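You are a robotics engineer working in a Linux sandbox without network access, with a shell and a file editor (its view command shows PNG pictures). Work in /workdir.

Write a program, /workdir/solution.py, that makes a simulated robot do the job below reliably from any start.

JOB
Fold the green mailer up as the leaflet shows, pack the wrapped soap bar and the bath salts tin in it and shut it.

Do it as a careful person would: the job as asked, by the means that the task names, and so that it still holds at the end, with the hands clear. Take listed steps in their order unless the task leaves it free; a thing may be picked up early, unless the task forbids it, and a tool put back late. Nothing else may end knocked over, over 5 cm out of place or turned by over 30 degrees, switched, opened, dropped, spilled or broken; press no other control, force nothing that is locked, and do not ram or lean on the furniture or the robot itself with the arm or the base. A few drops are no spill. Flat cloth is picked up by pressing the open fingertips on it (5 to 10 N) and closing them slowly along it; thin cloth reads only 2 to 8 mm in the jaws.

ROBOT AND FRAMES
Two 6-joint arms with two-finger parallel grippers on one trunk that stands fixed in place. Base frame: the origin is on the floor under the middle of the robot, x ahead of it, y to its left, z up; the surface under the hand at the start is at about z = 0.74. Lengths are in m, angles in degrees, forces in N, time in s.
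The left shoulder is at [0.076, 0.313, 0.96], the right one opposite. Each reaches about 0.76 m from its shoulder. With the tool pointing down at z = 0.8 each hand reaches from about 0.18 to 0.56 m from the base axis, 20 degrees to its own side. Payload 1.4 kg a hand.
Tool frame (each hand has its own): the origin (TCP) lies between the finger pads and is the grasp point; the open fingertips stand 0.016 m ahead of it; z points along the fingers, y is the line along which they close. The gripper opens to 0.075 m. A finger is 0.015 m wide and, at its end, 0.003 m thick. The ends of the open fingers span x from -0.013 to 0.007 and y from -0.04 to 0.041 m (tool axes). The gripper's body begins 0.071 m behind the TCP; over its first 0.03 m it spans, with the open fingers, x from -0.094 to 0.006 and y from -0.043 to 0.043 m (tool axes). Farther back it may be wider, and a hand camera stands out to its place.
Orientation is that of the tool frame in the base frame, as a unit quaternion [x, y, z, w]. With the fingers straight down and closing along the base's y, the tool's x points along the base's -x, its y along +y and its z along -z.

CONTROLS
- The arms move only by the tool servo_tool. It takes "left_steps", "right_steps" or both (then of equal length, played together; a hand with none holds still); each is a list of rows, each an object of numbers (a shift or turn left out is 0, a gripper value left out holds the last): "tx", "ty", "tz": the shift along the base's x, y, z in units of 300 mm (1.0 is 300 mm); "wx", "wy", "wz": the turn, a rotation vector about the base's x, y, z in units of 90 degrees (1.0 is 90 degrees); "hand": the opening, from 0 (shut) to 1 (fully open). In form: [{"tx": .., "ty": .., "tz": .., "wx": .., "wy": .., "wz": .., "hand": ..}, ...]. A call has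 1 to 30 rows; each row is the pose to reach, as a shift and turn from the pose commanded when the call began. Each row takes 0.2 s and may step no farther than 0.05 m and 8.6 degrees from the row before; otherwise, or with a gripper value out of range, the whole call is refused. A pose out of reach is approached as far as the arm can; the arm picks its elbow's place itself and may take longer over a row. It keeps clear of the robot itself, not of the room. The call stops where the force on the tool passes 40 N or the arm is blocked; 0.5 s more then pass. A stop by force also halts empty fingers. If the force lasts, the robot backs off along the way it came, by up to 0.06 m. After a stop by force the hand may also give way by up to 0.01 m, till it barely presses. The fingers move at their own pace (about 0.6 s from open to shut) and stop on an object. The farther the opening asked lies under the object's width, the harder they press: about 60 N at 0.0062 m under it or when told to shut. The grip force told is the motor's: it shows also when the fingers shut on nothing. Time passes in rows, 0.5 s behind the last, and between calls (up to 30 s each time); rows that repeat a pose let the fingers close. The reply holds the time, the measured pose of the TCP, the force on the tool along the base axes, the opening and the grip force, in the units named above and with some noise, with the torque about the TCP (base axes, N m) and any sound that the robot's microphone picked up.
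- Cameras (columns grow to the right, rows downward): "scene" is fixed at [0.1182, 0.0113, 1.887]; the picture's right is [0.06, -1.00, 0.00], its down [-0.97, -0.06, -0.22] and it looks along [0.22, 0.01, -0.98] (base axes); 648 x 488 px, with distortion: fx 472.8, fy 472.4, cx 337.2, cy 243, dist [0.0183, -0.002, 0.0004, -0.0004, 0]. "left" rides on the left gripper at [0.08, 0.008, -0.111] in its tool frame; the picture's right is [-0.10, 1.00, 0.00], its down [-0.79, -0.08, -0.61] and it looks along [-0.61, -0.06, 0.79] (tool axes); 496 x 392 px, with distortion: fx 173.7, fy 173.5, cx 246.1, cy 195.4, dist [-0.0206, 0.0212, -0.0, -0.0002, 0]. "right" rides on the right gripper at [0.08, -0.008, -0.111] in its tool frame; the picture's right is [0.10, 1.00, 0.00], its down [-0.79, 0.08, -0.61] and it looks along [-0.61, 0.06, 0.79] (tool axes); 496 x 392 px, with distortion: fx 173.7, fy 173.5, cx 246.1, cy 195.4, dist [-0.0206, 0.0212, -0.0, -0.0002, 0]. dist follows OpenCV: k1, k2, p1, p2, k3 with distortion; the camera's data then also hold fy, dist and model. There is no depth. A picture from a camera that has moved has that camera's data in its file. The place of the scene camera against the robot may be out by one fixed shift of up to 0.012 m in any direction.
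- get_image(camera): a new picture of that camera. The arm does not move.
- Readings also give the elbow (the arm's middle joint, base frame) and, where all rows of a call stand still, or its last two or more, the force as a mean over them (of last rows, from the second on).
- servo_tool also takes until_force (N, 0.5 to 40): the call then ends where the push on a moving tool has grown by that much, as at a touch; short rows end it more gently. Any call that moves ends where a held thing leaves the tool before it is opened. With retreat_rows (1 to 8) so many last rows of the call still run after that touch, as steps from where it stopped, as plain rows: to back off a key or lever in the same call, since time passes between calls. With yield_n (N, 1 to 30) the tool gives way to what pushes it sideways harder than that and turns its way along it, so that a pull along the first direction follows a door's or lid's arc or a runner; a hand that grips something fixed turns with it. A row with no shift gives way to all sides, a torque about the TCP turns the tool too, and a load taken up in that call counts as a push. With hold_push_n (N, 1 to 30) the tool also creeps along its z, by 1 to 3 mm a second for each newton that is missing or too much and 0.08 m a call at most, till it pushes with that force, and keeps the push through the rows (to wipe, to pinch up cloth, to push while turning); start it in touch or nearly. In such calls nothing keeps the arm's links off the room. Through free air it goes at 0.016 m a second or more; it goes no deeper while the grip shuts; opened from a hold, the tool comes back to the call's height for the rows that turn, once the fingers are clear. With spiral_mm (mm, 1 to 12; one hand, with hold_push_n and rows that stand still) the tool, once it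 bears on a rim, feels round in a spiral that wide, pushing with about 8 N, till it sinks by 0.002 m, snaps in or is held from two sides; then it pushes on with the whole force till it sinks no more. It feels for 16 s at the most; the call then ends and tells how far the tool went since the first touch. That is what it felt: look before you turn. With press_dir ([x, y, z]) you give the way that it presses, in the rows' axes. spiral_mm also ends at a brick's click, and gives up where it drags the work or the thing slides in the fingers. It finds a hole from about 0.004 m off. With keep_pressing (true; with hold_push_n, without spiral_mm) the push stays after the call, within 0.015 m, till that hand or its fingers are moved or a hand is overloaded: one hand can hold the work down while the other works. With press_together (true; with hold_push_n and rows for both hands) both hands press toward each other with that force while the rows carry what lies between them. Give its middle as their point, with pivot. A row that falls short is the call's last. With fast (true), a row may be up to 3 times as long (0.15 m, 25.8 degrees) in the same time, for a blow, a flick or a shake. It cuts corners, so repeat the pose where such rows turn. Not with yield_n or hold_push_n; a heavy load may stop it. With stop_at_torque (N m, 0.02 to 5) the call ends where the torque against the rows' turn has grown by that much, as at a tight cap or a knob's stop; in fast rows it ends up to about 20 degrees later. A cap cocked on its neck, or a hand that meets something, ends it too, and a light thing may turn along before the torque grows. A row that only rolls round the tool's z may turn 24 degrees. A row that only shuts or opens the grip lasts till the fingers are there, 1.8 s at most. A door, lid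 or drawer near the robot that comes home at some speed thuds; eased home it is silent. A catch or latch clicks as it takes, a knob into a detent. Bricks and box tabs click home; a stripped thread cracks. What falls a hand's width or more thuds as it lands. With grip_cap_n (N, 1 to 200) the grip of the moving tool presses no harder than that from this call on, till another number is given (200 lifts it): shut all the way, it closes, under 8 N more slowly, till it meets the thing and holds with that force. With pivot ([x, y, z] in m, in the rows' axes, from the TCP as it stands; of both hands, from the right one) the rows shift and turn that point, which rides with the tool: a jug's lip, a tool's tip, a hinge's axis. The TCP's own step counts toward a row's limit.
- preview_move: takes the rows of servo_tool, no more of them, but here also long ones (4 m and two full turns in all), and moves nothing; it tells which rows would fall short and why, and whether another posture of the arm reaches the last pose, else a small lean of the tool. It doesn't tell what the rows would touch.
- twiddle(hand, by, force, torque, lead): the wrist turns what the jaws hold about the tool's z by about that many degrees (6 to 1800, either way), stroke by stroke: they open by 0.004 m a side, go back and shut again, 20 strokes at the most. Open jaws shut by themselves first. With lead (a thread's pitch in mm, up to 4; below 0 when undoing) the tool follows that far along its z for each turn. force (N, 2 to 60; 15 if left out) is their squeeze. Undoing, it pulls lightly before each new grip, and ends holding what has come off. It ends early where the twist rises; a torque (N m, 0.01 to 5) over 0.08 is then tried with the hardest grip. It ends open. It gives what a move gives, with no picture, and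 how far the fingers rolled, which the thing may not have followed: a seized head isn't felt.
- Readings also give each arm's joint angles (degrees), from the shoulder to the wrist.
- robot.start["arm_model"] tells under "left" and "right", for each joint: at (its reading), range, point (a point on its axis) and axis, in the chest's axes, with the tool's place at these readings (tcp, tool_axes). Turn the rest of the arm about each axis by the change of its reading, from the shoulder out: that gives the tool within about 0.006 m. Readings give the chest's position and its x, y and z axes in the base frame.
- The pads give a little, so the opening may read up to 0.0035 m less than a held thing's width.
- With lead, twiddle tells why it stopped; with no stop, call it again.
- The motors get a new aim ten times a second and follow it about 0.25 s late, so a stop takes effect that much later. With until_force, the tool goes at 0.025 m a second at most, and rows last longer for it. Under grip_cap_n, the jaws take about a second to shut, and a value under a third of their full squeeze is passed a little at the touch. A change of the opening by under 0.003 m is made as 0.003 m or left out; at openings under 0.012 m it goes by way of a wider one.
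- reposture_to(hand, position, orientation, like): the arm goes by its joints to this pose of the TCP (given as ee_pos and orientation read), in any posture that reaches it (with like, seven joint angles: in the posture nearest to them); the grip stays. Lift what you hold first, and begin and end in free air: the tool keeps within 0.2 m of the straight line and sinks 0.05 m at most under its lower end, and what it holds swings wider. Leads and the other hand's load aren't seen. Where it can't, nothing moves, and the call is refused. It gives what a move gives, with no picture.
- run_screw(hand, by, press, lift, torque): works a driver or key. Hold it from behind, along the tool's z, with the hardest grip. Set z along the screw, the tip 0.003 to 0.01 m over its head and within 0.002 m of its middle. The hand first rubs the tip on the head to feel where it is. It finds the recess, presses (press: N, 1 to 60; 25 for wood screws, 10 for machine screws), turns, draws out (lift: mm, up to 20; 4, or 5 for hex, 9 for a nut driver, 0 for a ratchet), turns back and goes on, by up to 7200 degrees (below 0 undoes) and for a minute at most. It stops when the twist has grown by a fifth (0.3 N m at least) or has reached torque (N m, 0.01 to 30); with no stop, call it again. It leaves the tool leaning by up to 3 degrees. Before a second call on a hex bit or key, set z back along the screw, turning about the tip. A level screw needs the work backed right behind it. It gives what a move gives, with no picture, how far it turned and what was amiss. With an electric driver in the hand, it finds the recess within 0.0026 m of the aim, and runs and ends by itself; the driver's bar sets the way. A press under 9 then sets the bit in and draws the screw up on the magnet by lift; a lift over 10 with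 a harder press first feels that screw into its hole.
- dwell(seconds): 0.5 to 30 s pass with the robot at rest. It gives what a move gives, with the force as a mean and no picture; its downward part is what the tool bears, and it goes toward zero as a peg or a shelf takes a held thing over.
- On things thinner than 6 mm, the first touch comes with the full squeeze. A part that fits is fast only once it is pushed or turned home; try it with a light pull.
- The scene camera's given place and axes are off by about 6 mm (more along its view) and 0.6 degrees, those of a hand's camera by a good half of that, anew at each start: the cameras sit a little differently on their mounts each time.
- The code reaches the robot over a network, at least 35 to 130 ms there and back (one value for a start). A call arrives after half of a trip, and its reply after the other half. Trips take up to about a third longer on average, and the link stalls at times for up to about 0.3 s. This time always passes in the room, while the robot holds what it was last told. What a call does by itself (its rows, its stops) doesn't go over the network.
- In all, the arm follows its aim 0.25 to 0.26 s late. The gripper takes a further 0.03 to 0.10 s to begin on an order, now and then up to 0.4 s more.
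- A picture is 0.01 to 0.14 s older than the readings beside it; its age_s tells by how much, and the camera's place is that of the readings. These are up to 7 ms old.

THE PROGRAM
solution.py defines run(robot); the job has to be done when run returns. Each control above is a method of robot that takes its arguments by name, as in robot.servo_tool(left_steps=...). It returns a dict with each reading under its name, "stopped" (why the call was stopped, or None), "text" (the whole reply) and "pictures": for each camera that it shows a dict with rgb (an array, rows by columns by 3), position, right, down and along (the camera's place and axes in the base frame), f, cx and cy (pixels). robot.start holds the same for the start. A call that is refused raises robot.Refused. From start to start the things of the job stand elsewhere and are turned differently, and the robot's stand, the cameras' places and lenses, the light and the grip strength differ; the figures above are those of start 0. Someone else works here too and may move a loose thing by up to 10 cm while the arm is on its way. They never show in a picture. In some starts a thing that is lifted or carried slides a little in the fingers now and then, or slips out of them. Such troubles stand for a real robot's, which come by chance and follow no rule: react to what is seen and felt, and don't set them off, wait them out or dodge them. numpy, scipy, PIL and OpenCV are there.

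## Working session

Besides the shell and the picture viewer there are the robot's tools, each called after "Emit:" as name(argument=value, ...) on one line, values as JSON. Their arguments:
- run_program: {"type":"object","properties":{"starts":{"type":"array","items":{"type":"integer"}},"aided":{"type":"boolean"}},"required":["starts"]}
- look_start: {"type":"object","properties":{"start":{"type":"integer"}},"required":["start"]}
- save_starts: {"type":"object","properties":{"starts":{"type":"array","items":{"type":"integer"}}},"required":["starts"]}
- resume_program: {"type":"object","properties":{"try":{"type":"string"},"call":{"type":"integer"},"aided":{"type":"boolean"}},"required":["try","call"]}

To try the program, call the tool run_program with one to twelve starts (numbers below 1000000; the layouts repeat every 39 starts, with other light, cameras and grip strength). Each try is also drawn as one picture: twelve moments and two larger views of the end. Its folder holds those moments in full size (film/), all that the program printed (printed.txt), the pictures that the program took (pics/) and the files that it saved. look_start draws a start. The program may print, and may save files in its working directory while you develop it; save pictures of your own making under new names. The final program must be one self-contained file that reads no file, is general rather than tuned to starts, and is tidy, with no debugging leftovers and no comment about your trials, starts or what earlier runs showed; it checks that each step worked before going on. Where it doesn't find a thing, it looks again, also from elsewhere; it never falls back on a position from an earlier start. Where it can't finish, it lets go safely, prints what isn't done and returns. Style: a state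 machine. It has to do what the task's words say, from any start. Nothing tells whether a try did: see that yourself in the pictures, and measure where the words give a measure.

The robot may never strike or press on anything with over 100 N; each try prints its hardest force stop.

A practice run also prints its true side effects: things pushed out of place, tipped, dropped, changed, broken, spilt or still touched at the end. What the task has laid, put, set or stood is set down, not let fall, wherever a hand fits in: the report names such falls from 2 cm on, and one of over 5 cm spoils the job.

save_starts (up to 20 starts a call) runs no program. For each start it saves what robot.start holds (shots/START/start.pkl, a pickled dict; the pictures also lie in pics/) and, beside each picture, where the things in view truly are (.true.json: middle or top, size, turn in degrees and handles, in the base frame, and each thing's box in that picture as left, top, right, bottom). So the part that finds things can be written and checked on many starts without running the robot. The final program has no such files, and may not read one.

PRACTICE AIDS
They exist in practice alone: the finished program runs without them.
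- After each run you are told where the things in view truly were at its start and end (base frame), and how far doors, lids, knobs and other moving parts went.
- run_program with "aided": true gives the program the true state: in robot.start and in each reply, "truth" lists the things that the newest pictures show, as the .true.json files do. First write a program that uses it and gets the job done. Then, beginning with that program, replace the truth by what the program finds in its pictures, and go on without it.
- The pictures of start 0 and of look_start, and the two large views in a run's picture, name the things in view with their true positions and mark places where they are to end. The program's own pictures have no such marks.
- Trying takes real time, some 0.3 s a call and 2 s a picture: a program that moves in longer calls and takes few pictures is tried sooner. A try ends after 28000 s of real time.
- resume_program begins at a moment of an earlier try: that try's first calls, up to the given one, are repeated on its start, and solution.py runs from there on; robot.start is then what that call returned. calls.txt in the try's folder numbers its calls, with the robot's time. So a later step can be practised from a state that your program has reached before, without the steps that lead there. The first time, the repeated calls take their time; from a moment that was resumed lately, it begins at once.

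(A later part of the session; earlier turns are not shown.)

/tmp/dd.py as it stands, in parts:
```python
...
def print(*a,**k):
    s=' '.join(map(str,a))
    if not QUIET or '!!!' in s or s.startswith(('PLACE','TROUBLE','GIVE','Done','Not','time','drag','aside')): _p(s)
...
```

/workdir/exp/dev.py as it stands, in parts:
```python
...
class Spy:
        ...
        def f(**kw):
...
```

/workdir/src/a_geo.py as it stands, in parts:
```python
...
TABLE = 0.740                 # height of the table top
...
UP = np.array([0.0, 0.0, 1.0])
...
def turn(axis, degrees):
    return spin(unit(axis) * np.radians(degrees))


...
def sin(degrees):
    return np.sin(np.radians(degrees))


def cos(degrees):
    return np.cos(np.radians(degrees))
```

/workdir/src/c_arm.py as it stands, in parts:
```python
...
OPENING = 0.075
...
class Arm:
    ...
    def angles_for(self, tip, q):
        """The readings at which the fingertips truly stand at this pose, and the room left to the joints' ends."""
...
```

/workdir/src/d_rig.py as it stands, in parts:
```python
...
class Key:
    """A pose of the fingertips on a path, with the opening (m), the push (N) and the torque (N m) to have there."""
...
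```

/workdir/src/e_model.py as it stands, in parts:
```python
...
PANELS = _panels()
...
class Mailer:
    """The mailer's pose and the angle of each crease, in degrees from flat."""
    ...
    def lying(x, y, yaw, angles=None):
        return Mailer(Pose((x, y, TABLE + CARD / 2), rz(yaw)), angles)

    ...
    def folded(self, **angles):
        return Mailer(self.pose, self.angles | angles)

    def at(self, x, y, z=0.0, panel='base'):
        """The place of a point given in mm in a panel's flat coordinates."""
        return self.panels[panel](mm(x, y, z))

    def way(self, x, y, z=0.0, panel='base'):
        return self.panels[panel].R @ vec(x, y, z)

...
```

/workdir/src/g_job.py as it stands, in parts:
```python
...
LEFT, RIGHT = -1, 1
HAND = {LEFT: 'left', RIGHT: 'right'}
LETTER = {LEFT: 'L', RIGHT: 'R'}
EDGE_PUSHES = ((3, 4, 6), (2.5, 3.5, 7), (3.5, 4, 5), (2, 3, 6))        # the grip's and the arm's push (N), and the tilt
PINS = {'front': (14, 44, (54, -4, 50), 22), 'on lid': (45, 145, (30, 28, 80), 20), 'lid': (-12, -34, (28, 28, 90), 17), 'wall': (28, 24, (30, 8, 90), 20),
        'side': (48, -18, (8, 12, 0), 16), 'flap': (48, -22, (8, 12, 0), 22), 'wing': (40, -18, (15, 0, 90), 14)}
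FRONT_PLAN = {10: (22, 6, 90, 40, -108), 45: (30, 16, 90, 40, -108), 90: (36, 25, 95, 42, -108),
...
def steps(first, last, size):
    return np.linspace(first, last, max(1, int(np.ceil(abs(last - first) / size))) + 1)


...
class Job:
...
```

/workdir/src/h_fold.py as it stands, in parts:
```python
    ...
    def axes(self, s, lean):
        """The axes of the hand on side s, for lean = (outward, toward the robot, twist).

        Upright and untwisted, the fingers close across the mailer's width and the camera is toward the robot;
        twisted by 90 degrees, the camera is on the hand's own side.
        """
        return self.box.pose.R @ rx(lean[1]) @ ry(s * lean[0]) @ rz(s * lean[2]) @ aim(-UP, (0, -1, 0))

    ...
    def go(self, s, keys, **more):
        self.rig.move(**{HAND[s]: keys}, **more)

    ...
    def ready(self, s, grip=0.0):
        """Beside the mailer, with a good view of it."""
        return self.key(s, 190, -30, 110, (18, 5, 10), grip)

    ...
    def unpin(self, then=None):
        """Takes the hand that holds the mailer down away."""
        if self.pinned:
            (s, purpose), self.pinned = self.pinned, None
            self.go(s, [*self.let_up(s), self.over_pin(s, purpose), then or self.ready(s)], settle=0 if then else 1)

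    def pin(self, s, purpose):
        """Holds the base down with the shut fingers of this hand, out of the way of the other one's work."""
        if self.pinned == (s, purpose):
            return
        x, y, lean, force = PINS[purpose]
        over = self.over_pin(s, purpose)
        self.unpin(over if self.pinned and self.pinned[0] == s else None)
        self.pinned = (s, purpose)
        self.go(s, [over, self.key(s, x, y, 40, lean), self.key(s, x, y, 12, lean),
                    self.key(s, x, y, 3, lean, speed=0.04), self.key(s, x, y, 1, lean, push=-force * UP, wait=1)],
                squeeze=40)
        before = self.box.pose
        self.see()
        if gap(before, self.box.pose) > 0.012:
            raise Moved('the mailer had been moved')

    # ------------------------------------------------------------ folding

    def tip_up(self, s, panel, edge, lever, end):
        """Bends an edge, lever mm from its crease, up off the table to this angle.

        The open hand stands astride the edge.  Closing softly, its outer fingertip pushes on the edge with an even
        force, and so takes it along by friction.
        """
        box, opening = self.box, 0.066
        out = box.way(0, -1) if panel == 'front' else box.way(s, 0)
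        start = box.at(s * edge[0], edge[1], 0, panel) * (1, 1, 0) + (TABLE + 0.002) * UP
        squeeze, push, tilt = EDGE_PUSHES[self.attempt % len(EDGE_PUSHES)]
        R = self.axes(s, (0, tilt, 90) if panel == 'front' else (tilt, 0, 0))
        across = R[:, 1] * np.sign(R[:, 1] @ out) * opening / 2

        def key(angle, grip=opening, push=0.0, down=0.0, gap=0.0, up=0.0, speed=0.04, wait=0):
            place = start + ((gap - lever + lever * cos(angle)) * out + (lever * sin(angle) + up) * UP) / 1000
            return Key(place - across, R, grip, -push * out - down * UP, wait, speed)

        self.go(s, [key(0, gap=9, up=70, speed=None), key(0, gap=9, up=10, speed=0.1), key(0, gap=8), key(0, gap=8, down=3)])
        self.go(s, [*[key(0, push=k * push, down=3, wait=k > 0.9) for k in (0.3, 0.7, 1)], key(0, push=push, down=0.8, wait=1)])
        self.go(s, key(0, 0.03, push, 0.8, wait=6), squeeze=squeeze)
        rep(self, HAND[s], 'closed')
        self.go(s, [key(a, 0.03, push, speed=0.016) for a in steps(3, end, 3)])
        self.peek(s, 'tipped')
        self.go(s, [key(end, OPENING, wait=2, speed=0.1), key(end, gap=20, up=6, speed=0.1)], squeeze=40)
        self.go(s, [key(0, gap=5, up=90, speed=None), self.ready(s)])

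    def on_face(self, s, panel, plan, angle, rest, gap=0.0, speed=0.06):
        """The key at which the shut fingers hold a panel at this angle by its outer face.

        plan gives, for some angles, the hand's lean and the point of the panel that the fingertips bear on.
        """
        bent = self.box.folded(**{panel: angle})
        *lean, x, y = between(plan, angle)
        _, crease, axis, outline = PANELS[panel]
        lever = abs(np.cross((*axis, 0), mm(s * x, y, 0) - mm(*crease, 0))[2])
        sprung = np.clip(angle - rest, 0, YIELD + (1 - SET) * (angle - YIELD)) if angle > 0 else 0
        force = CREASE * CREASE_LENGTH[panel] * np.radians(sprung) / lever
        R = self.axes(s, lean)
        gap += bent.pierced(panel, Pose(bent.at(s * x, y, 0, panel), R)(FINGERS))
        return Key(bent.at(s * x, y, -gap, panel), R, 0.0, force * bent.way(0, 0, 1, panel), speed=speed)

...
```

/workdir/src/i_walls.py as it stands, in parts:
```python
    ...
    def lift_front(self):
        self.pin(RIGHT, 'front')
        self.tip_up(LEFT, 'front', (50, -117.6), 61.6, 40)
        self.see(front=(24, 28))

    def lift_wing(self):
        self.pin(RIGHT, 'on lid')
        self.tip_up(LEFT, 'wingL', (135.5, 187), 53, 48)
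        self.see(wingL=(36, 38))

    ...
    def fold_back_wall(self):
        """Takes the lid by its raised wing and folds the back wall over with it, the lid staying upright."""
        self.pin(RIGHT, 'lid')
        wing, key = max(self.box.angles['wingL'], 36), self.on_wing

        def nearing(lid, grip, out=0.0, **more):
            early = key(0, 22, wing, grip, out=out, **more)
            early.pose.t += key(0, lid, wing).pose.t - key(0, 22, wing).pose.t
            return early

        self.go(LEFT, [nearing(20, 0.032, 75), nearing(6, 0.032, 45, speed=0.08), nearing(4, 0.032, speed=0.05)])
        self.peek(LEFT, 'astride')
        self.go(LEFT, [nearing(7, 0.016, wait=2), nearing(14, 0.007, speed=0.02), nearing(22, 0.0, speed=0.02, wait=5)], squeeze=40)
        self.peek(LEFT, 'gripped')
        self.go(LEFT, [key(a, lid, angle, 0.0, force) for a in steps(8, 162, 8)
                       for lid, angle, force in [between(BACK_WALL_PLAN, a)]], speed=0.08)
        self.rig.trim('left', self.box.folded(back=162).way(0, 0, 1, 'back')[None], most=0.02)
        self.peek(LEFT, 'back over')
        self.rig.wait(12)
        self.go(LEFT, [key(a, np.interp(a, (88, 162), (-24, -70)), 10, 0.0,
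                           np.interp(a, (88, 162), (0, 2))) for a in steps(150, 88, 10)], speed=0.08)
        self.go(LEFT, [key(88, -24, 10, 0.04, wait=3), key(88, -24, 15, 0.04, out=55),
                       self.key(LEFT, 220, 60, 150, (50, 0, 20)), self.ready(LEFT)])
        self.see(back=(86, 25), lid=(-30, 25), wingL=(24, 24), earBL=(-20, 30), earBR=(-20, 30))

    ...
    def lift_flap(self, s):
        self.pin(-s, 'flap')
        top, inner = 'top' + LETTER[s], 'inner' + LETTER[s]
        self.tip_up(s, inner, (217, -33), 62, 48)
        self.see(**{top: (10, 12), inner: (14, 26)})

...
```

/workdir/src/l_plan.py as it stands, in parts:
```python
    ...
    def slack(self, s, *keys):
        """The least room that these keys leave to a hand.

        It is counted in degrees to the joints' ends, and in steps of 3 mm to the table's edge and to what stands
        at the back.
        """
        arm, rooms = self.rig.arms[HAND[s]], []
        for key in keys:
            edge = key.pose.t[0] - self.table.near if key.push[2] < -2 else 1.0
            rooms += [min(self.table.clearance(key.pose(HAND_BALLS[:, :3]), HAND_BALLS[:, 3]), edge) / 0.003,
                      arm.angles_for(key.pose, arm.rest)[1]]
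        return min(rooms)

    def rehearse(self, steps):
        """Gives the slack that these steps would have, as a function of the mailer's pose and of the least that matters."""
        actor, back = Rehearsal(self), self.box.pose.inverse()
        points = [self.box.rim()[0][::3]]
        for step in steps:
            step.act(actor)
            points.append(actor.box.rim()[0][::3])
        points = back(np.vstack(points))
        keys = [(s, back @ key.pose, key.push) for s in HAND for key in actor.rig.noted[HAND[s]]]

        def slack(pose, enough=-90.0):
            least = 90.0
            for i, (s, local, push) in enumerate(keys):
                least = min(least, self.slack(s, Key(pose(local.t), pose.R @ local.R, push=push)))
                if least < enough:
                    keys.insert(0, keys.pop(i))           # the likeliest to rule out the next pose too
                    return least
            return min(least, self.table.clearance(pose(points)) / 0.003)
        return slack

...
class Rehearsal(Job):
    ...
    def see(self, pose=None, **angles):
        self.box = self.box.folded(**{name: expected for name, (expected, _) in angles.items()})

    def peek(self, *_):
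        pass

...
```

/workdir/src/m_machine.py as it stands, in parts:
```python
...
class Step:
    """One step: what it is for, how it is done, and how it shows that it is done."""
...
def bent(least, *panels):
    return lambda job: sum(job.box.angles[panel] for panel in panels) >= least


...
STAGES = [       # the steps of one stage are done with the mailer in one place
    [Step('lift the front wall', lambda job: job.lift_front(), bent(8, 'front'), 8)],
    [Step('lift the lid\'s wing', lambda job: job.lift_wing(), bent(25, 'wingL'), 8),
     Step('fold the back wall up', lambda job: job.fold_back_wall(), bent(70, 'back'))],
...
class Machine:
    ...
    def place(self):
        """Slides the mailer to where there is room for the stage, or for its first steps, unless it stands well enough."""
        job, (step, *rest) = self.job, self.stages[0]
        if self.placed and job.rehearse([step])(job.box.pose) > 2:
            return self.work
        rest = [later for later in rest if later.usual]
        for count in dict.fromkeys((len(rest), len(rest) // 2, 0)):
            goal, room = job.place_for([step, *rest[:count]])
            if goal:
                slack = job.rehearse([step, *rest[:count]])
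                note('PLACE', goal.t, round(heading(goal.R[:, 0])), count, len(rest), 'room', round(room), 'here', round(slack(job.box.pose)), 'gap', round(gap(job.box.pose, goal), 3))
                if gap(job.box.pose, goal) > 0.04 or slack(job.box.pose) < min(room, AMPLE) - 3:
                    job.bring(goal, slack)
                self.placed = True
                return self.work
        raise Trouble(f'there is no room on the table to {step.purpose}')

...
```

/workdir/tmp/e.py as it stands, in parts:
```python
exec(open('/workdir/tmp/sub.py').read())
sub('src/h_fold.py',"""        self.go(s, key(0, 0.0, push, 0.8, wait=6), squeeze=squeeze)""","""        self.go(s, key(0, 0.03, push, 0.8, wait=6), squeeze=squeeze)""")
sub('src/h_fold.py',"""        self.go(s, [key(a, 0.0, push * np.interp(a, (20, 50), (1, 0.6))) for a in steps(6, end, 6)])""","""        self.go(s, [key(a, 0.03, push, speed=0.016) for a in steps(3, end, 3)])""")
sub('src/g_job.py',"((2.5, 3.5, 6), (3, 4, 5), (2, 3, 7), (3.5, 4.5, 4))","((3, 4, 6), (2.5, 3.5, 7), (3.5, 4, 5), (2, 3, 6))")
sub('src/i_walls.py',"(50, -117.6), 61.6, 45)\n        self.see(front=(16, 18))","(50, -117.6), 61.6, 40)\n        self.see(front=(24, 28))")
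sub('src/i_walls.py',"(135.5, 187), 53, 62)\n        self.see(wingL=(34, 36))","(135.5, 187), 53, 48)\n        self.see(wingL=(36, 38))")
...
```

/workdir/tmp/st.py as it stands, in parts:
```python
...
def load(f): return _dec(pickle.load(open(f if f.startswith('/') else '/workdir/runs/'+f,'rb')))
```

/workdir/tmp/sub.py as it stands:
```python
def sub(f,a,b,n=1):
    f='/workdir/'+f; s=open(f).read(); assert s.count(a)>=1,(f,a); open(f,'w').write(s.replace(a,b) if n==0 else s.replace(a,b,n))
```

```bash
cd /workdir && cat tmp/st.py; ls runs/120_start*/state_*; cat > tmp/rk.py <<'EOF'
exec(open('/workdir/tmp/st.py').read())
import glob
job=load(sorted(glob.glob('/workdir/runs/120_start12/state_*.pkl'),key=lambda f:int(f.split('_')[-1][:-4]))[1].split('runs/')[1])
print(job.table.near, job.box.pose.t)
def keys(job,s,at,lever,roll,end,d=0,twist=0):
    box=job.box; out,R0,crease=box.way(s,0),job.axes(s,(0,roll,twist)),box.at(s*at[0],at[1],0)
    anchor=crease*(1,1,0)+(TABLE+0.0012)*UP-d/1000*out; axis=np.cross(out,UP); ks=[]
    for a,up in ((-2,0),(end,0),(end/2,0.04),(0,0.04)):
        T=turn(axis,a); ks.append(Key(anchor+T@out*(lever+d)/2000+up*UP,T@R0))
    return ks
for xmin in (0.30,0.33,0.355):
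  for roll in (8,14,20,26):
    row=[]
    for end in (25,30,35,40,45):
        best=(-99,)
        for x in (xmin,):
          for y in (0,0.05,0.1,0.15,0.175):
            for yaw in (-106,-96,-86,-76,-66):
                job.box=Mailer.lying(x,y,yaw)
                arm=job.rig.arms['left']
                r=min(arm.angles_for(k.pose,arm.rest)[1] for k in keys(job,LEFT,(82.6,180),53,roll,end,12))
                best=max(best,(round(r),y,yaw))
        row.append(best)
    print(xmin,roll,row)
EOF
OMP_NUM_THREADS=1 python3 -u tmp/rk.py
```

```text
"""exec this: gives load(state file) -> job, with the current src"""
import glob
exec(''.join(open(f).read() for f in sorted(glob.glob('/workdir/src/[a-y]_*.py')))+open('/workdir/exp/dev.py').read())
def note(*a): print(*a)
def load(f): return _dec(pickle.load(open(f if f.startswith('/') else '/workdir/runs/'+f,'rb')))
runs/120_start0/state_241.pkl
runs/120_start0/state_37.pkl
runs/120_start0/state_99.pkl
runs/120_start12/state_239.pkl
runs/120_start12/state_37.pkl
runs/120_start12/state_89.pkl
runs/120_start15/state_216.pkl
runs/120_start15/state_37.pkl
runs/120_start15/state_72.pkl
runs/120_start2/state_213.pkl
runs/120_start2/state_37.pkl
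runs/120_start2/state_71.pkl
runs/120_start4/state_223.pkl
runs/120_start4/state_37.pkl
runs/120_start4/state_79.pkl
runs/120_start8/state_224.pkl
runs/120_start8/state_37.pkl
runs/120_start8/state_71.pkl
0.15499999999999997 [ 0.3843 -0.0017  0.741 ]
0.3 8 [(33, 0.175, -66), (31, 0.175, -66), (29, 0.175, -66), (26, 0.175, -66), (24, 0.175, -106)]
0.3 14 [(36, 0.175, -66), (34, 0.175, -66), (33, 0.175, -66), (31, 0.175, -66), (29, 0.175, -106)]
0.3 20 [(39, 0.175, -66), (37, 0.175, -66), (36, 0.175, -66), (34, 0.175, -66), (34, 0.175, -106)]
0.3 26 [(42, 0.175, -66), (40, 0.175, -66), (39, 0.175, -66), (38, 0.175, -106), (38, 0.175, -106)]
0.33 8 [(28, 0.175, -66), (26, 0.175, -66), (24, 0.175, -66), (20, 0.175, -76), (19, 0.175, -106)]
0.33 14 [(32, 0.175, -66), (30, 0.175, -66), (28, 0.175, -66), (26, 0.175, -66), (25, 0.175, -106)]
0.33 20 [(35, 0.175, -66), (34, 0.175, -66), (32, 0.175, -66), (30, 0.175, -66), (30, 0.175, -106)]
0.33 26 [(38, 0.175, -66), (37, 0.175, -66), (35, 0.175, -66), (34, 0.175, -86), (34, 0.175, -106)]
0.355 8 [(24, 0.175, -66), (22, 0.175, -66), (19, 0.175, -66), (14, 0.175, -76), (13, 0.175, -106)]
0.355 14 [(28, 0.175, -66), (26, 0.175, -66), (24, 0.175, -66), (21, 0.175, -66), (21, 0.175, -106)]
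0.355 20 [(32, 0.175, -66), (30, 0.175, -66), (28, 0.175, -66), (26, 0.175, -66), (26, 0.175, -106)]
0.355 26 [(35, 0.175, -66), (34, 0.175, -66), (32, 0.175, -66), (31, 0.175, -96), (30, 0.175, -96)]
```

```bash
cd /workdir && grep -h -E 'PLACE|table near' runs/109_start*/log.txt | cut -c1-90 | head -40; cat >> tmp/rk.py <<'EOF'
print()
for x in (0.33,0.355,0.38):
  for y in (0,0.05,0.1,0.15):
    row=[]
    for roll in (14,22):
      for end in (30,38,45):
        job.box=Mailer.lying(x,y,-86); arm=job.rig.arms['left']
        row.append(round(min(arm.angles_for(k.pose,arm.rest)[1] for k in keys(job,LEFT,(82.6,180),53,roll,end,12))))
    print(x,y,row)
EOF
OMP_NUM_THREADS=1 python3 -u tmp/rk.py | tail -13
```

```text
table near 0.18 far [0.6  0.6  0.6  0.62 0.62 0.62 0.9  0.9  0.9  0.9  0.9  0.9  0.9  0.9 
PLACE [0.38  0.    0.741] -86 0 0 room 17 here 10 gap 0.106
table near 0.175 far [0.59 0.6  0.62 0.63 0.9  0.9  0.9  0.9  0.9  0.9  0.9  0.9  0.9  0.7
PLACE [0.38  0.    0.741] -86 0 0 room 33 here -90 gap 0.15
PLACE [0.332 0.025 0.741] -86 1 1 room 10 here -90 gap 0.095
PLACE [0.38  0.    0.741] -86 8 8 room 14 here -14 gap 0.052
table near 0.245 far [0.75 0.74 0.74 0.74 0.73 0.72 0.72 0.9  0.9  0.9  0.9  0.9  0.9  0.9
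PLACE [0.38  0.    0.741] -86 0 0 room 13 here 19 gap 0.043
table near 0.15999999999999998 far [0.59 0.58 0.57 0.56 0.56 0.9  0.9  0.9  0.9  0.9  0.9 
PLACE [0.38  0.    0.741] -86 0 0 room 33 here -9 gap 0.106
table near 0.15499999999999997 far [0.58 0.58 0.58 0.58 0.9  0.9  0.9  0.88 0.89 0.88 0.88
PLACE [0.38  0.    0.741] -86 0 0 room 33 here 20 gap 0.096
PLACE [0.332 0.025 0.741] -86 1 1 room 10 here -90 gap 0.089
PLACE [0.332 0.025 0.741] -86 1 1 room 10 here -90 gap 0.043
table near 0.20500000000000002 far [0.7  0.7  0.7  0.71 0.72 0.9  0.9  0.9  0.9  0.9  0.9 
PLACE [0.38  0.    0.741] -86 0 0 room 26 here 30 gap 0.065
PLACE [0.332 0.025 0.741] -86 1 1 room 10 here -90 gap 0.076

0.33 0 [-90, -90, -90, 17, 7, -90]
0.33 0.05 [16, 8, -90, 23, 19, 14]
0.33 0.1 [22, 18, 13, 28, 25, 22]
0.33 0.15 [26, 23, 20, 32, 30, 27]
0.355 0 [-90, -90, -90, 10, -90, -90]
0.355 0.05 [8, -90, -90, 19, 13, 6]
0.355 0.1 [17, 11, -90, 24, 21, 17]
0.355 0.15 [22, 18, 15, 28, 26, 24]
0.38 0 [-90, -90, -90, -90, -90, -90]
0.38 0.05 [-90, -90, -90, 13, -90, -90]
0.38 0.1 [9, -90, -90, 20, 16, 10]
0.38 0.15 [16, 12, 4, 24, 22, 19]
```

```bash
cd /workdir && cat src/f_track.py; sed -n 60,137p src/e_model.py
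```

```text
# ---------------------------------------------------------------- following the mailer as it is folded

class Sight:
    """A view made ready to be compared with the mailer.  doubt is the uncertainty of its pose (m, degrees)."""

    def __init__(self, view, doubt):
        self.view, self.told = view, view.pose
        self.doubt = np.repeat([doubt[0], np.radians(doubt[1])], 3)
        light, plain = view.soft[..., 1], view.green < 0.085
        robot = (light < 72) & (warmth(view.soft) < 0.04) | (light > 175) & (view.name == 'scene')
        self.covered = cv2.morphologyEx((plain & robot).astype(np.float32), cv2.MORPH_OPEN, np.ones((4, 4)))
        self.vote = (np.where(plain, -1, 1) * (1 - self.covered)).astype(np.float32)

    def edges(self, mailer, mask):
        """The rim points at which the green should be seen to end: numbers, places, picture places and normals."""
        view, (points, ways) = self.view, mailer.rim()
        faces, eye = mailer.R[RIM_PANEL, :, 2], view.pose.t - points
        facing, far = np.sign((faces * eye).sum(1))[:, None], np.linalg.norm(eye, axis=1)
        cut_pixels = RIM_CUT * (np.cross(ways, faces) * eye).sum(1) * CARD * view.f[0] / far ** 2
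        points = points + faces * facing * CARD / 2
        uv = view.project(points)
        along = view.project(points + ways * 1e-3) - uv
        normals = facing * along[:, ::-1] * vec(-1, 1) / (np.linalg.norm(along, axis=1)[:, None] + 1e-9)
        behind = sample(mask, (uv + 2.5 * normals)[None])[0]
        covered = sample(self.covered, np.stack([uv - 2 * normals, uv + 2 * normals])).max(0)
        seen = np.flatnonzero(((cut_pixels > 0.45) | (behind == 0)) & (covered < 0.3) & view.inside(uv, 4)
                              & (eye @ view.pose.R[:, 2] < -0.02))
        seen = seen[~mailer.hides(points[seen], view.pose.t)]
        return seen, points[seen], uv[seen], normals[seen]

    def drops(self, uv, normals, reach):
        """How clearly (0 to 1) the green ends within reach pixels of each place, and how far out."""
        if not len(uv):
            return np.zeros(0), np.zeros(0)
        s = np.arange(-reach - 1.5, reach + 1.6, 0.5)
        line = uv[:, None] + normals[:, None] * s[None, :, None]
        green, free = sample(self.view.green, line), sample(self.covered, line + 1.5 * normals[:, None]) < 0.3
        drop = (green[:, :-4] - green[:, 4:]) * (green[:, :-4] > 0.075) * free[:, 4:]
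        rows, s = np.arange(len(uv)), s[2:-2]
        nearness = np.exp(-0.5 * (s / reach) ** 2)
        best = (np.minimum(drop, 0.04 + drop / 8) * nearness)[:, 1:-1].argmax(1) + 1
        before, peak, after = (drop[rows, best + k] for k in (-1, 0, 1))
        offset = s[best] + np.clip(0.25 * (after - before) / np.maximum(2 * peak - before - after, 1e-4), -0.5, 0.5)
        return np.clip(peak / 0.03 - 0.4, 0, 1) * nearness[best] ** 0.5, offset

    def agreement(self, mailer, reach=2.0):
        """How well this mailer agrees with the picture: a score, and the clearness of each edge point."""
        mask = mailer.silhouette(self.view)
        clear = self.drops(*self.edges(mailer, mask)[2:], reach)[0]
        pixel = 100 * np.linalg.norm(self.view.pose.t - mailer.pose.t) / self.view.f[0]
        return (clear - 0.3).sum() + 0.25 * pixel ** 2 * cv2.mean(self.vote * mask)[0] * mask.size, clear


def refine(sights, mailer, spreads, reaches):
    """Fits the mailer's pose, the creases named in spreads and the cameras' poses to the edges in the pictures."""
    loose, first = [NAMES.index(name) for name in spreads], mailer
    size = 3 + len(loose)
    spread = np.concatenate([(0.02, 0.02, 0.2), np.radians(list(spreads.values())), *[s.doubt for s in sights]])
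    x = np.concatenate([np.zeros(size), *[s.view.pose.minus(s.told) for s in sights]])
    for reach in reaches:
        H, g = np.diag(spread ** -2.0), -x / spread ** 2
        hinges = [(mailer.at(*PANELS[name][1], 0, name), mailer.way(*PANELS[name][2], 0, name)) for name in spreads]
        for k, sight in enumerate(sights):
            view = sight.view
            seen, points, uv, normals = sight.edges(mailer, mailer.silhouette(view))
            clear, offset = sight.drops(uv, normals, reach)
            slope = np.stack([((view.project(points + d) - uv) * normals).sum(1) for d in 1e-4 * np.eye(3)], 1) / 1e-4
            J = np.zeros((len(seen), len(x)))
            J[:, :2], J[:, 2] = slope[:, :2], np.cross(points - mailer.pose.t, slope)[:, 2]
            for j, (point, axis) in enumerate(hinges):
                J[:, 3 + j] = RIM_HANGS_ON[seen, loose[j]] * (np.cross(points - point, slope) @ axis)
            J[:, size + 6 * k:size + 6 * k + 6] = -np.hstack([slope, np.cross(points - view.pose.t, slope)])
            variance = 0.6 ** 2 + (0.0008 * np.linalg.norm(slope, axis=1)) ** 2
            weight = 0.3 * clear / (variance + offset ** 2 * min(1, 3 / reach) ** 2)
            H, g = H + J.T @ (J * weight[:, None]), g + J.T @ (weight * offset)
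        x = x + np.linalg.solve(H, g)
        mailer = Mailer(first.pose.nudged(np.r_[x[:2], 0, 0, 0, x[2]]),
                        first.angles | {name: first.angles[name] + np.degrees(d) for name, d in zip(spreads, x[3:])})
        for sight, shift in zip(sights, x[size:].reshape(-1, 6)):
            sight.view.pose = sight.told.nudged(shift)
    return mailer


def likely_pose(scene, mailer):
    """Where the mailer's outline fits the view from above best, within 0.14 m and 45 degrees of its pose."""
    view, best = scene.view, (-np.inf,)
    pixel = (view.pose.t[2] - TABLE) / view.f[0]
    reach, edge = int(0.14 / pixel), 300
    vote = np.pad(scene.vote, edge)
    for yaw in range(-45, 46, 3):
        turned = Mailer(Pose(mailer.pose.t, rz(yaw) @ mailer.pose.R), mailer.angles)
        mask = turned.silhouette(view).astype(np.float32)
        u, v, w, h = cv2.boundingRect(mask.astype(np.uint8))
        score = cv2.matchTemplate(vote[edge + v - reach:edge + v + h + reach, edge + u - reach:edge + u + w + reach],
                                  mask[v:v + h, u:u + w], cv2.TM_CCORR)
        _, top, _, place = cv2.minMaxLoc(score)
        best = max(best, (top - abs(yaw), place, yaw))
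    uv = view.project(mailer.pose.t + np.array([(0, 0, 0), mm(1, 0, 0), mm(0, 1, 0)]))
    shift = np.linalg.solve((uv[1:] - uv[0]).T, np.subtract(best[1], reach))
    return Pose(mailer.pose.t + mm(*shift, 0), rz(best[2]) @ mailer.pose.R)


def track(sights, before, pose, angles, touched):
    """The mailer as the pictures show it, and the share of its edges that were found.

    pose is where it is expected, angles gives the expected angle and the range of each crease that has been worked on
    since, and touched names the creases that are no longer flat.  The last sight is the view from above.
    """
    guess = Mailer(pose, before.angles | {name: angle for name, (angle, _) in angles.items()})
    spreads = {name: angles.get(name, (0, 3))[1] for name in NAMES if name in touched}
    poses, found = [pose, likely_pose(sights[-1], guess)], []

    def score(mailer):
        surprise = sum(min(4, 2 * ((mailer.angles[name] - angle) / within) ** 2) for name, (angle, within) in angles.items())
        return sum(sight.agreement(mailer)[0] for sight in sights) - surprise

    for start in poses[:1 + (gap(*poses) > 0.008)]:
        for sight in sights:
            sight.view.pose = sight.told
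        mailer = refine(sights, Mailer(start, guess.angles), spreads, (8, 6, 4))
        for whole in (True, False):
            for name in (name for name in NAMES if name in angles):
                (angle, within), now = angles[name], mailer.angles[name]
                low, high = min(angle - within, before.angles[name] - 5), max(angle + within, before.angles[name] + 5)
                trials = [now, *np.arange(low, high, 3)] if whole else now + np.arange(-12, 13, 3)
                mailer = max((mailer.folded(**{name: trial}) for trial in trials), key=score)
            mailer = refine(sights, mailer, spreads, (4, 3, 2) if whole else (2, 2, 2))
        found.append((score(mailer), np.concatenate([sight.agreement(mailer)[1] for sight in sights]).mean(), mailer))
    _, share, mailer = max(found, key=lambda fit: fit[0])
    return mailer, share


    """The number of the panel at each of these points of the flat blank, or -1."""
    cells = np.clip(points[..., :2] * 1000 + 320.5, 0, 639).astype(int)
    return numbers[cells[..., 1], cells[..., 0]]


def lineage(name):
    """A panel and those that it hangs on."""
    return [name] + lineage(PANELS[name][0]) if name else []


RIM_CUT = panel_at(RIM + 0.0018 * np.cross(RIM_WAY, UP)) < 0            # cut edges, as against creases
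RIM_HANGS_ON = np.array([[crease in lineage(name) for crease in NAMES] for name in NAMES])[RIM_PANEL]


class Mailer:
    """The mailer's pose and the angle of each crease, in degrees from flat."""

    def __init__(self, pose, angles=None):
        self.pose = pose
        self.angles = {name: 0.0 for name in NAMES[1:]} | (angles or {})
        self.panels = {'base': pose}
        for name, (parent, point, axis, _) in list(PANELS.items())[1:]:
            R, point = turn((*axis, 0), self.angles[name]), mm(*point, 0)
            self.panels[name] = self.panels[parent] @ Pose(point - R @ point, R)
        self.R = np.array([panel.R for panel in self.panels.values()])
        self.t = np.array([panel.t for panel in self.panels.values()])

    @staticmethod
    def lying(x, y, yaw, angles=None):
        return Mailer(Pose((x, y, TABLE + CARD / 2), rz(yaw)), angles)

    @property
    def yaw(self):
        return heading(self.pose.R[:, 0])

    def folded(self, **angles):
        return Mailer(self.pose, self.angles | angles)

    def at(self, x, y, z=0.0, panel='base'):
        """The place of a point given in mm in a panel's flat coordinates."""
        return self.panels[panel](mm(x, y, z))

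    def way(self, x, y, z=0.0, panel='base'):
        return self.panels[panel].R @ vec(x, y, z)

    def outlines(self):
        return [self.panels[name](OUTLINE[name]) for name in NAMES]

    def pierced(self, panel, points):
        """How far (mm) these points reach through a panel from its outer face."""
        local = self.panels[panel].inverse()(points)
        hull = cv2.convexHull(OUTLINE[panel][:, :2].astype(np.float32))[:, 0]
        edge, to = np.roll(hull, -1, 0) - hull, local[:, None, :2] - hull
        within = (edge[:, 0] * to[..., 1] >= edge[:, 1] * to[..., 0]).all(1)
        return 1000 * (local[within, 2].max(initial=0) + CARD / 2)

    def rim(self, chosen=slice(None)):
        """Points along all outlines, and the outlines' direction there."""
        R, t = self.R[RIM_PANEL[chosen]], self.t[RIM_PANEL[chosen]]
        return np.einsum('nij,nj->ni', R, RIM[chosen]) + t, np.einsum('nij,nj->ni', R, RIM_WAY[chosen])

    def hides(self, points, eye):
        """Which of these points a panel hides from the eye."""
        local, eye = (points - self.t[:, None]) @ self.R, (eye - self.t[:, None]) @ self.R
        beyond = local[..., 2] * np.sign(eye[..., 2]) < -0.7 * CARD
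        crossing = eye + (local - eye) * (eye[..., 2] / np.where(beyond, eye[..., 2] - local[..., 2], 1))[..., None]
        return (beyond & (panel_at(crossing) == np.arange(len(NAMES))[:, None])).any(0)

    def silhouette(self, view):
        mask = np.zeros((view.h, view.w), np.uint8)
        for name in NAMES:
            points = (view.pose.inverse() @ self.panels[name])(FINE_OUTLINE[name])
            points = points[points[:, 2] > 0.01]
            if len(points) > 2:
                cv2.fillPoly(mask, [np.round(view.lens(points) * 16).astype(np.int32)], 1, shift=4)
        return mask
```

```bash
cd /workdir && cp -r src old/src_120 && cat > tmp/ed.py <<'EOF'
exec(open('/workdir/tmp/sub.py').read())
import re
t=open('src/h_fold.py').read()
a=t.index("    def tip_up("); b=t.index("    def on_face(")
new='''    def tip_up(self, s, panel, x, y, end, roll=0.0):
        """Bends the edge at (x, y) up off the table, by rocking the hand inward by this angle.

        The open hand stands astride the panel.  Its inner fingertip holds the blank down beyond the crease, while
        the outer one squeezes the edge and takes it along by friction.
        """
        self.unpin()
        press, share, squeeze = EDGE_HOLDS[self.attempt % len(EDGE_HOLDS)]
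        _, (crease_x, crease_y), (along_x, along_y), _ = PANELS[panel]
        lever = abs((s * x - crease_x) * along_y - (y - crease_y) * along_x) / 1000
        inset = OPENING - 0.008 - lever

        def key(angle, grip=OPENING, inner=0.0, outer=0.0, up=0.0, speed=0.03, wait=0):
            out = self.box.way(along_y * -1, along_x)
            rocked = turn(np.cross(out, UP), angle)
            span = OPENING if grip == OPENING else inset * cos(angle) + np.sqrt(lever ** 2 - (inset * sin(angle)) ** 2)
            half = rocked @ out * span / 2
            foot = self.box.at(s * x, y, up + 0.2) - (lever + inset) * out + rocked @ UP * 0.0065 * sin(roll)
            return Key(foot + half, rocked @ self.axes(s, (0, roll, 90 * abs(along_x))), grip, -(inner + outer) * UP, wait, speed,
                       torque=np.cross(half, (inner - outer) * UP))

        self.go(s, key(-2, up=55, speed=None))
        self.check_place()
        self.go(s, [key(-2, up=10, speed=0.1), key(-2, up=1), key(-2, OPENING, press / 3, share),
                    key(-2, OPENING, press, share, wait=1)])
        self.go(s, key(-2, 0.03, press, share, wait=4), squeeze=squeeze)
        self.go(s, [key(a, 0.03, press) for a in steps(-2, end, 4)])
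        self.peek(s, 'tipped')
        self.go(s, [key(end, OPENING, press / 2, wait=2), key(end), key(end / 2, up=45, speed=0.1)], squeeze=40)
        self.go(s, [key(0, up=90, speed=None), self.ready(s)])

'''
open('src/h_fold.py','w').write(t[:a]+new+t[b:])
sub('src/h_fold.py','''                squeeze=40)
        before = self.box.pose
''','''                squeeze=40)
        self.check_place()

    def check_place(self):
        before = self.box.pose
''')
sub('src/g_job.py',"EDGE_PUSHES = ((3, 4, 6), (2.5, 3.5, 7), (3.5, 4, 5), (2, 3, 6))        # the grip's and the arm's push (N), and the tilt",
"EDGE_HOLDS = ((15, 4, 12), (18, 5, 10), (14, 4, 14))        # the push of the inner and the outer fingertip, and their squeeze")
sub('src/g_job.py',"""PINS = {'front': (14, 44, (54, -4, 50), 22), 'on lid': (45, 145, (30, 28, 80), 20), 'lid': (-12, -34, (28, 28, 90), 17), 'wall': (28, 24, (30, 8, 90), 20),
        'side': (48, -18, (8, 12, 0), 16), 'flap': (48, -22, (8, 12, 0), 22), 'wing': (40, -18, (15, 0, 90), 14)}""",
"""PINS = {'lid': (-12, -34, (28, 28, 90), 17), 'wall': (28, 24, (30, 8, 90), 20),
        'side': (48, -18, (8, 12, 0), 16), 'wing': (40, -18, (15, 0, 90), 14)}""")
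sub('src/i_walls.py','''        self.pin(RIGHT, 'front')
        self.tip_up(LEFT, 'front', (50, -117.6), 61.6, 40)
        self.see(front=(24, 28))''','''        self.tip_up(LEFT, 'front', 45, -117.6, 37)
        self.see(front=(14, 18))''')
sub('src/i_walls.py','''        self.pin(RIGHT, 'on lid')
        self.tip_up(LEFT, 'wingL', (135.5, 187), 53, 48)
        self.see(wingL=(36, 38))''','''        self.tip_up(LEFT, 'wingL', 135.5, 182, 47, roll=17)
        self.see(wingL=(28, 30))''')
sub('src/i_walls.py','''        self.pin(-s, 'flap')
        top, inner = 'top' + LETTER[s], 'inner' + LETTER[s]
        self.tip_up(s, inner, (217, -33), 62, 48)
        self.see(**{top: (10, 12), inner: (14, 26)})''','''        top, inner = 'top' + LETTER[s], 'inner' + LETTER[s]
        self.tip_up(s, inner, 217, -37, 34)
        self.see(**{top: (5, 8), inner: (8, 14)})''')
sub('src/i_walls.py','''        self.go(LEFT, [nearing(20, 0.032, 75), nearing(6, 0.032, 45, speed=0.08), nearing(4, 0.032, speed=0.05)])''',
'''        entry = nearing(4, 0.032, 45, speed=0.08)
        entry.pose.t += self.box.at(-144, 180, -2, 'wingL') - self.box.folded(wingL=wing).at(-144, 180, 0, 'wingL')
        self.go(LEFT, [nearing(20, 0.032, 75), entry, nearing(4, 0.032, speed=0.05)])''')
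sub('src/m_machine.py',"bent(25, 'wingL')","bent(20, 'wingL')")
sub('src/l_plan.py',"edge = key.pose.t[0] - self.table.near if key.push[2] < -2 else 1.0",
"edge = key.pose.t[0] - abs(key.pose.R[0, 1]) * (key.grip or 0) / 2 - self.table.near if key.push[2] < -2 else 1.0")
sub('src/l_plan.py',"keys = [(s, back @ key.pose, key.push) for s in HAND for key in actor.rig.noted[HAND[s]]]","keys = [(s, back @ key.pose, key) for s in HAND for key in actor.rig.noted[HAND[s]]]")
sub('src/l_plan.py',"""            for i, (s, local, push) in enumerate(keys):
                least = min(least, self.slack(s, Key(pose(local.t), pose.R @ local.R, push=push)))""","""            for i, (s, local, key) in enumerate(keys):
                least = min(least, self.slack(s, Key(pose(local.t), pose.R @ local.R, key.grip, key.push)))""")
sub('src/m_machine.py','''    [Step('lift the front wall', lambda job: job.lift_front(), bent(8, 'front'), 8)],
    [Step('lift the lid''','''    [Step('lift the front wall', lambda job: job.lift_front(), bent(8, 'front'), 8),
     Step('lift the lid''')
sub('src/m_machine.py',"            if goal:\n","            if room > (7 if count else 2):\n")
EOF
python3 tmp/ed.py && cat tmp/drym.py | head -70
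```

```text
"""drym.py start [quiet]: the whole machine without the robot, on a surveyed layout"""
import sys; S=int(sys.argv[1]); QUIET=len(sys.argv)>2
sys.argv=['dry.py','/workdir/tmp/empty.py','/workdir/runs/017_start8/state_49.pkl']
open('/workdir/tmp/empty.py','w').write('def main(job): pass\n')
_p=print
def print(*a,**k):
    s=' '.join(map(str,a))
    if not QUIET or '!!!' in s or s.startswith(('PLACE','TROUBLE','GIVE','Done','Not','time','drag','aside')): _p(s)
exec(open('/workdir/tmp/dry.py').read().replace("exec(open('/workdir/exp/ops.py')","#"))
import time
old=job; job=Job.__new__(Job); job.__dict__.update(old.__dict__); job.things={'soap': Thing('soap', LEFT, 0.046), 'tin': Thing('tin', RIGHT, 0.051)}; job.pinned=None; job.rig.gains={}; job.attempt=0; job.loose=set(); job.rig.astray=set()
for a in job.rig.arms.values(): a.rest=a.solve(Pose((0.33,a.side*0.18,0.86),DOWN),a.q)[0]
fs=sorted(glob.glob(f'/workdir/runs/*_start{S}/state_*.pkl'),key=lambda f:(-int(f.split('/')[3][:3]),int(f.split('_')[-1][:-4])))
st=next((j for j in (_dec(pickle.load(open(f,'rb'))) for f in fs if int(f.split('/')[3][:3])>86) if getattr(j,'table',None) is not None and not hasattr(j,'progress')),None)
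if st: job.box,job.table,job.things=st.box,st.table,st.things
else:
    V,B,T_,shift=survey(S); balance(V,B); job.box=B
    for th in job.things.values(): th.find(V)
    job.table=Table(V,B,job.things.values())
Job.survey=nothing; Job.search=nothing; Job.check_grip=nothing
Thing.fit=lambda self,v,near,*a: (0.8,self.pose)
def _dsee(self,pose=None,**k):
    self.box=Mailer(pose or self.box.pose,self.box.angles|{n:v[0] for n,v in k.items()})
    if pose is not None: print('drag',self.box.pose.t[:2],round(self.box.yaw),'clear',round(1000*self.table.clearance(self.box.rim()[0])))
Job.see=_dsee
_dn=Job.draw_near
def dn(self,thing,toward):
    _dn(self,thing,toward); thing.pose=Pose(thing.pose.t+0.12*unit(toward-thing.pose.t),thing.pose.R); print('aside: slid',thing.name,thing.pose.t)
Job.draw_near=dn
t0=time.time(); Machine(job).run(); print('time',round(T[0]),'cpu',round(time.time()-t0))
```

```bash
cd /workdir && export OMP_NUM_THREADS=1 OPENBLAS_NUM_THREADS=1; (for s in 0 1 5; do echo "== $s"; python3 -u tmp/drym.py $s q 2>&1 | grep -v '^drag' | cut -c1-150| tail -12; done > tmp/o1.txt) & (for s in 10 12 26; do echo "== $s"; python3 -u tmp/drym.py $s q 2>&1 | grep -v '^drag'| cut -c1-150| tail -12; done > tmp/o2.txt); wait; cat tmp/o1.txt tmp/o2.txt
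```

```text
== 0
Traceback (most recent call last):
  File "/workdir/tmp/drym.py", line 9, in <module>
    exec(open('/workdir/tmp/dry.py').read().replace("exec(open('/workdir/exp/ops.py')","#"))
    ~~~~^^^^^^^^^^^^^^^^^^^^^^^^^^^^^^^^^^^^^^^^^^^^^^^^^^^^^^^^^^^^^^^^^^^^^^^^^^^^^^^^^^^^
  File "<string>", line 15, in <module>
  File "<string>", line 294, in give
ValueError: matmul: Input operand 1 has a mismatch in its core dimension 0, with gufunc signature (n?,k),(k,m?)->(n?,m?) (size 0 is different from 3)
== 1
Traceback (most recent call last):
  File "/workdir/tmp/drym.py", line 9, in <module>
    exec(open('/workdir/tmp/dry.py').read().replace("exec(open('/workdir/exp/ops.py')","#"))
    ~~~~^^^^^^^^^^^^^^^^^^^^^^^^^^^^^^^^^^^^^^^^^^^^^^^^^^^^^^^^^^^^^^^^^^^^^^^^^^^^^^^^^^^^
  File "<string>", line 15, in <module>
  File "<string>", line 294, in give
ValueError: matmul: Input operand 1 has a mismatch in its core dimension 0, with gufunc signature (n?,k),(k,m?)->(n?,m?) (size 0 is different from 3)
== 5
Traceback (most recent call last):
  File "/workdir/tmp/drym.py", line 9, in <module>
    exec(open('/workdir/tmp/dry.py').read().replace("exec(open('/workdir/exp/ops.py')","#"))
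    ~~~~^^^^^^^^^^^^^^^^^^^^^^^^^^^^^^^^^^^^^^^^^^^^^^^^^^^^^^^^^^^^^^^^^^^^^^^^^^^^^^^^^^^^
  File "<string>", line 15, in <module>
  File "<string>", line 294, in give
ValueError: matmul: Input operand 1 has a mismatch in its core dimension 0, with gufunc signature (n?,k),(k,m?)->(n?,m?) (size 0 is different from 3)
== 10
Traceback (most recent call last):
  File "/workdir/tmp/drym.py", line 9, in <module>
    exec(open('/workdir/tmp/dry.py').read().replace("exec(open('/workdir/exp/ops.py')","#"))
    ~~~~^^^^^^^^^^^^^^^^^^^^^^^^^^^^^^^^^^^^^^^^^^^^^^^^^^^^^^^^^^^^^^^^^^^^^^^^^^^^^^^^^^^^
  File "<string>", line 15, in <module>
  File "<string>", line 294, in give
ValueError: matmul: Input operand 1 has a mismatch in its core dimension 0, with gufunc signature (n?,k),(k,m?)->(n?,m?) (size 0 is different from 3)
== 12
Traceback (most recent call last):
  File "/workdir/tmp/drym.py", line 9, in <module>
    exec(open('/workdir/tmp/dry.py').read().replace("exec(open('/workdir/exp/ops.py')","#"))
    ~~~~^^^^^^^^^^^^^^^^^^^^^^^^^^^^^^^^^^^^^^^^^^^^^^^^^^^^^^^^^^^^^^^^^^^^^^^^^^^^^^^^^^^^
  File "<string>", line 15, in <module>
  File "<string>", line 294, in give
ValueError: matmul: Input operand 1 has a mismatch in its core dimension 0, with gufunc signature (n?,k),(k,m?)->(n?,m?) (size 0 is different from 3)
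== 26
Traceback (most recent call last):
  File "/workdir/tmp/drym.py", line 9, in <module>
    exec(open('/workdir/tmp/dry.py').read().replace("exec(open('/workdir/exp/ops.py')","#"))
    ~~~~^^^^^^^^^^^^^^^^^^^^^^^^^^^^^^^^^^^^^^^^^^^^^^^^^^^^^^^^^^^^^^^^^^^^^^^^^^^^^^^^^^^^
  File "<string>", line 15, in <module>
  File "<string>", line 294, in give
ValueError: matmul: Input operand 1 has a mismatch in its core dimension 0, with gufunc signature (n?,k),(k,m?)->(n?,m?) (size 0 is different from 3)
```

```bash
cd /workdir && cat tmp/dry.py | cut -c1-220
```

```text
"""dry.py exp.py state.pkl : runs main(job) without the robot; prints reach room and clearances per move"""
exec(open('/workdir/tmp/plan.py').read())
src=open('/workdir/exp/dev.py').read()
exec(src[:src.index('_look=Rig.look')].replace("with open('log.txt','a') as f: builtins.print(*a,file=f)","print(*a)"))
DRY=True
job=_dec(pickle.load(open(sys.argv[2],'rb')))
for n in SIDES: ARMS[n]=job.rig.arms[n]
def nothing(*a,**k): return None
sync=obs=tell=rep=save=nothing; Job.peek=nothing
def arm_points(name,q,opening):
    arm=job.rig.arms[name]; _,P,A=arm.chain(q+arm.errors[:6])
    fore=unit(P[2]-P[3]); n=np.cross(A[3],fore); n*=np.sign(n[2]); el=P[2]+0.06*n-0.06*fore
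    C=np.array(_cyl(P[4],P[4]-0.06*A[4],0.031)+_cyl(P[3]-0.036*A[3],P[3]+0.036*A[3],0.031)+_cyl(P[3],P[4],0.028)+_cyl(P[3],el,0.032)+_cyl(el,P[2],0.045)+_cyl(P[2]-0.05*A[2],P[2]+0.05*A[2],0.035)+_cyl(P[2],P[1],0.035))
    return arm.tip_pose(q)(cloud(opening)),C
cmd={n:(job.rig.arms[n].q+job.rig.arms[n].give(job.rig.arms[n].q,job.rig.keys[n].push),job.rig.width(n)) for n in SIDES}
T=[0.0]
def move(self,speed=0.15,settle=1,squeeze=None,**paths):
    paths={n:p if isinstance(p,list) else [p] for n,p in paths.items()}; rows=self.rows(paths,speed)
    N=len(next(iter(rows.values()))); T[0]+=0.2*(N+settle)+0.6; worst={n:{} for n in paths}; rm={n:(99,0) for n in paths}; gap=(99,0)
    for i in range(N):
        for n in paths:
            arm=self.arms[n]; pose,g,push=rows[n][i]; q_,r=arm.angles_for(pose,arm.q); rm[n]=min(rm[n],(r,i)); arm.q=q_ if r>-8 else arm.q
            if 'VERB' in globals(): print(i,n[0],np.round(np.degrees(q_)),round(r))
            cmd[n]=(arm.q+arm.give(arm.q,push),cmd[n][1] if g is None else g); self.reply[n+'_width']=cmd[n][1]
            if job.box is not None:
                H,C=arm_points(n,arm.q,cmd[n][1]); P=np.vstack([H[cloud(cmd[n][1])[:,2]<-TIPZ],C])
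                for k in NAMES[1:]:
                    if job.box.panels[k](OUTLINE[k])[:,2].max()>TABLE+0.004: worst[n][k]=min(worst[n].get(k,(99,0)),(pdist(P,job.box,k).min(),i))
                worst[n]['table']=min(worst[n].get('table',(99,0)),((P[:,2].min()-TABLE)*1000,i))
        if i%2==0 or i==N-1:
            A,B=(np.vstack(arm_points(n,*cmd[n]))[::2] for n in SIDES)
            gap=min(gap,(cKDTree(A).query(B,distance_upper_bound=0.1)[0].min()*1000,i))
            A,B=(np.vstack(arm_points(n,self.arms[n].q,cmd[n][1]))[::2] for n in SIDES)
            gap=min(gap,(cKDTree(A).query(B,distance_upper_bound=0.1)[0].min()*1000+0.01,i))
    for n,p in paths.items():
        self.keys[n]=p[-1]; f=sys._getframe(1)
        while f.f_code.co_name in('go','<lambda>'): f=f.f_back
        if rm[n][0]<8 or gap[0]<35 or min([v[0] for v in worst[n].values()]+[9])<8: print(f'{f.f_code.co_name}:{f.f_lineno} {n[0]} rows {N} room {rm[n][0]:.0f}@{rm[n][1]}'+(' !!!' if rm[n][0]<3 else ''),f'arm {gap[0]:.0f
TIPZ=0.022
Rig.move=move; Rig.trim=nothing; Rig.wait=nothing;  Rig.look=nothing
exec(open('/workdir/exp/ops.py').read().replace('Job.peek=_peek','').replace('Job.see=','_see=').replace('def obs(','def _obs('))
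def _dsee(self,**k): self.box=self.box.folded(**{n:v[0] for n,v in k.items()})
Job.see=_dsee
exec(compile(open(sys.argv[1]).read(),sys.argv[1],'exec'))
main(job); print('time',round(T[0]))
```

```bash
cd /workdir && sed -i 's/job.rig.keys\[n\].push),/job.rig.keys[n].load),/' tmp/dry.py && python3 - <<'EOF'
t=open('/workdir/tmp/drym.py').read()
t=t.replace("t0=time.time(); Machine","_st=Job.seat_tabs\ndef st_(self,s):\n    self.rig.clicks=0; _st(self,s); return True\nJob.seat_tabs=st_; Job.gripping=lambda *a: True; Job.missed=lambda *a: 0.0\nt0=time.time(); Machine")
open('/workdir/tmp/drym.py','w').write(t)
EOF
export OMP_NUM_THREADS=1 OPENBLAS_NUM_THREADS=1; (for s in 0 1 5; do echo "== $s"; python3 -u tmp/drym.py $s q 2>&1 | grep -v '^drag' | cut -c1-150| tail -12; done > tmp/o1.txt) & (for s in 10 12 26; do echo "== $s"; python3 -u tmp/drym.py $s q 2>&1 | grep -v '^drag'| cut -c1-150| tail -12; done > tmp/o2.txt); wait; cat tmp/o1.txt tmp/o2.txt
```

```text
== 0
time 0
PLACE [0.332 0.1   0.741] -82 2 2 room 10 here -90 gap 0.095
PLACE [0.38  0.    0.741] -86 8 8 room 14 here -31 gap 0.112
PLACE [0.38  0.    0.741] -86 2 2 room 9 here 9 gap 0.0
PLACE [0.38  0.    0.741] -86 3 3 room 18 here 18 gap 0.0
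Done: the mailer is folded, packed and shut.
time 520 cpu 60
== 1
time 0
PLACE [0.452 0.075 0.741] -66 0 2 room 5 here -90 gap 0.142
PLACE [0.368 0.15  0.741] -74 1 1 room 9 here -90 gap 0.115
PLACE [0.38  0.    0.741] -90 8 8 room 13 here -17 gap 0.158
roll_side:1396 l rows 3 room 37@2 arm 25@2 !!! wingL-1@1 lid-0@2 earBL1@2 earFL1@2
seat_tabs:1447 l rows 9 room 37@0 arm 29@0 !!! lid-1@0 wingL-1@0 earFL-1@0 earBL-0@0
PLACE [0.38  0.    0.741] -86 2 2 room 9 here 9 gap 0.012
PLACE [0.416 0.    0.741] -86 3 3 room 11 here -1 gap 0.038
Done: the mailer is folded, packed and shut.
time 559 cpu 72
== 5
time 0
PLACE [0.332 0.1   0.741] -82 2 2 room 10 here -90 gap 0.115
PLACE [0.38  0.    0.741] -86 0 8 room 18 here -31 gap 0.112
PLACE [ 0.404 -0.05   0.741] -110 2 5 room 9 here -5 gap 0.09
PLACE [0.38  0.    0.741] -86 2 2 room 14 here -2 gap 0.09
PLACE [ 0.356 -0.025  0.741] -90 2 2 room 9 here -3 gap 0.037
PLACE [0.38  0.    0.741] -86 3 3 room 18 here 9 gap 0.037
Done: the mailer is folded, packed and shut.
time 582 cpu 75
== 10
time 0
Traceback (most recent call last):
  File "/workdir/tmp/drym.py", line 17, in <module>
    V,B,T_,shift=survey(S); balance(V,B); job.box=B
                 ~~~~~~^^^
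  File "<string>", line 14, in survey
IndexError: list index out of range
== 12
time 0
PLACE [0.332 0.1   0.741] -82 2 2 room 11 here -90 gap 0.233
PLACE [0.38  0.    0.741] -86 8 8 room 14 here -31 gap 0.112
PLACE [0.38  0.    0.741] -86 2 2 room 9 here 9 gap 0.0
PLACE [0.38  0.    0.741] -86 3 3 room 18 here 18 gap 0.0
Done: the mailer is folded, packed and shut.
time 532 cpu 61
== 26
time 0
PLACE [0.368 0.15  0.741] -74 2 2 room 10 here -90 gap 0.388
PLACE [0.38  0.    0.741] -86 8 8 room 14 here -17 gap 0.155
PLACE [0.38  0.    0.741] -86 2 2 room 9 here 9 gap 0.0
PLACE [0.38  0.    0.741] -86 3 3 room 18 here 18 gap 0.0
Done: the mailer is folded, packed and shut.
time 552 cpu 63
```

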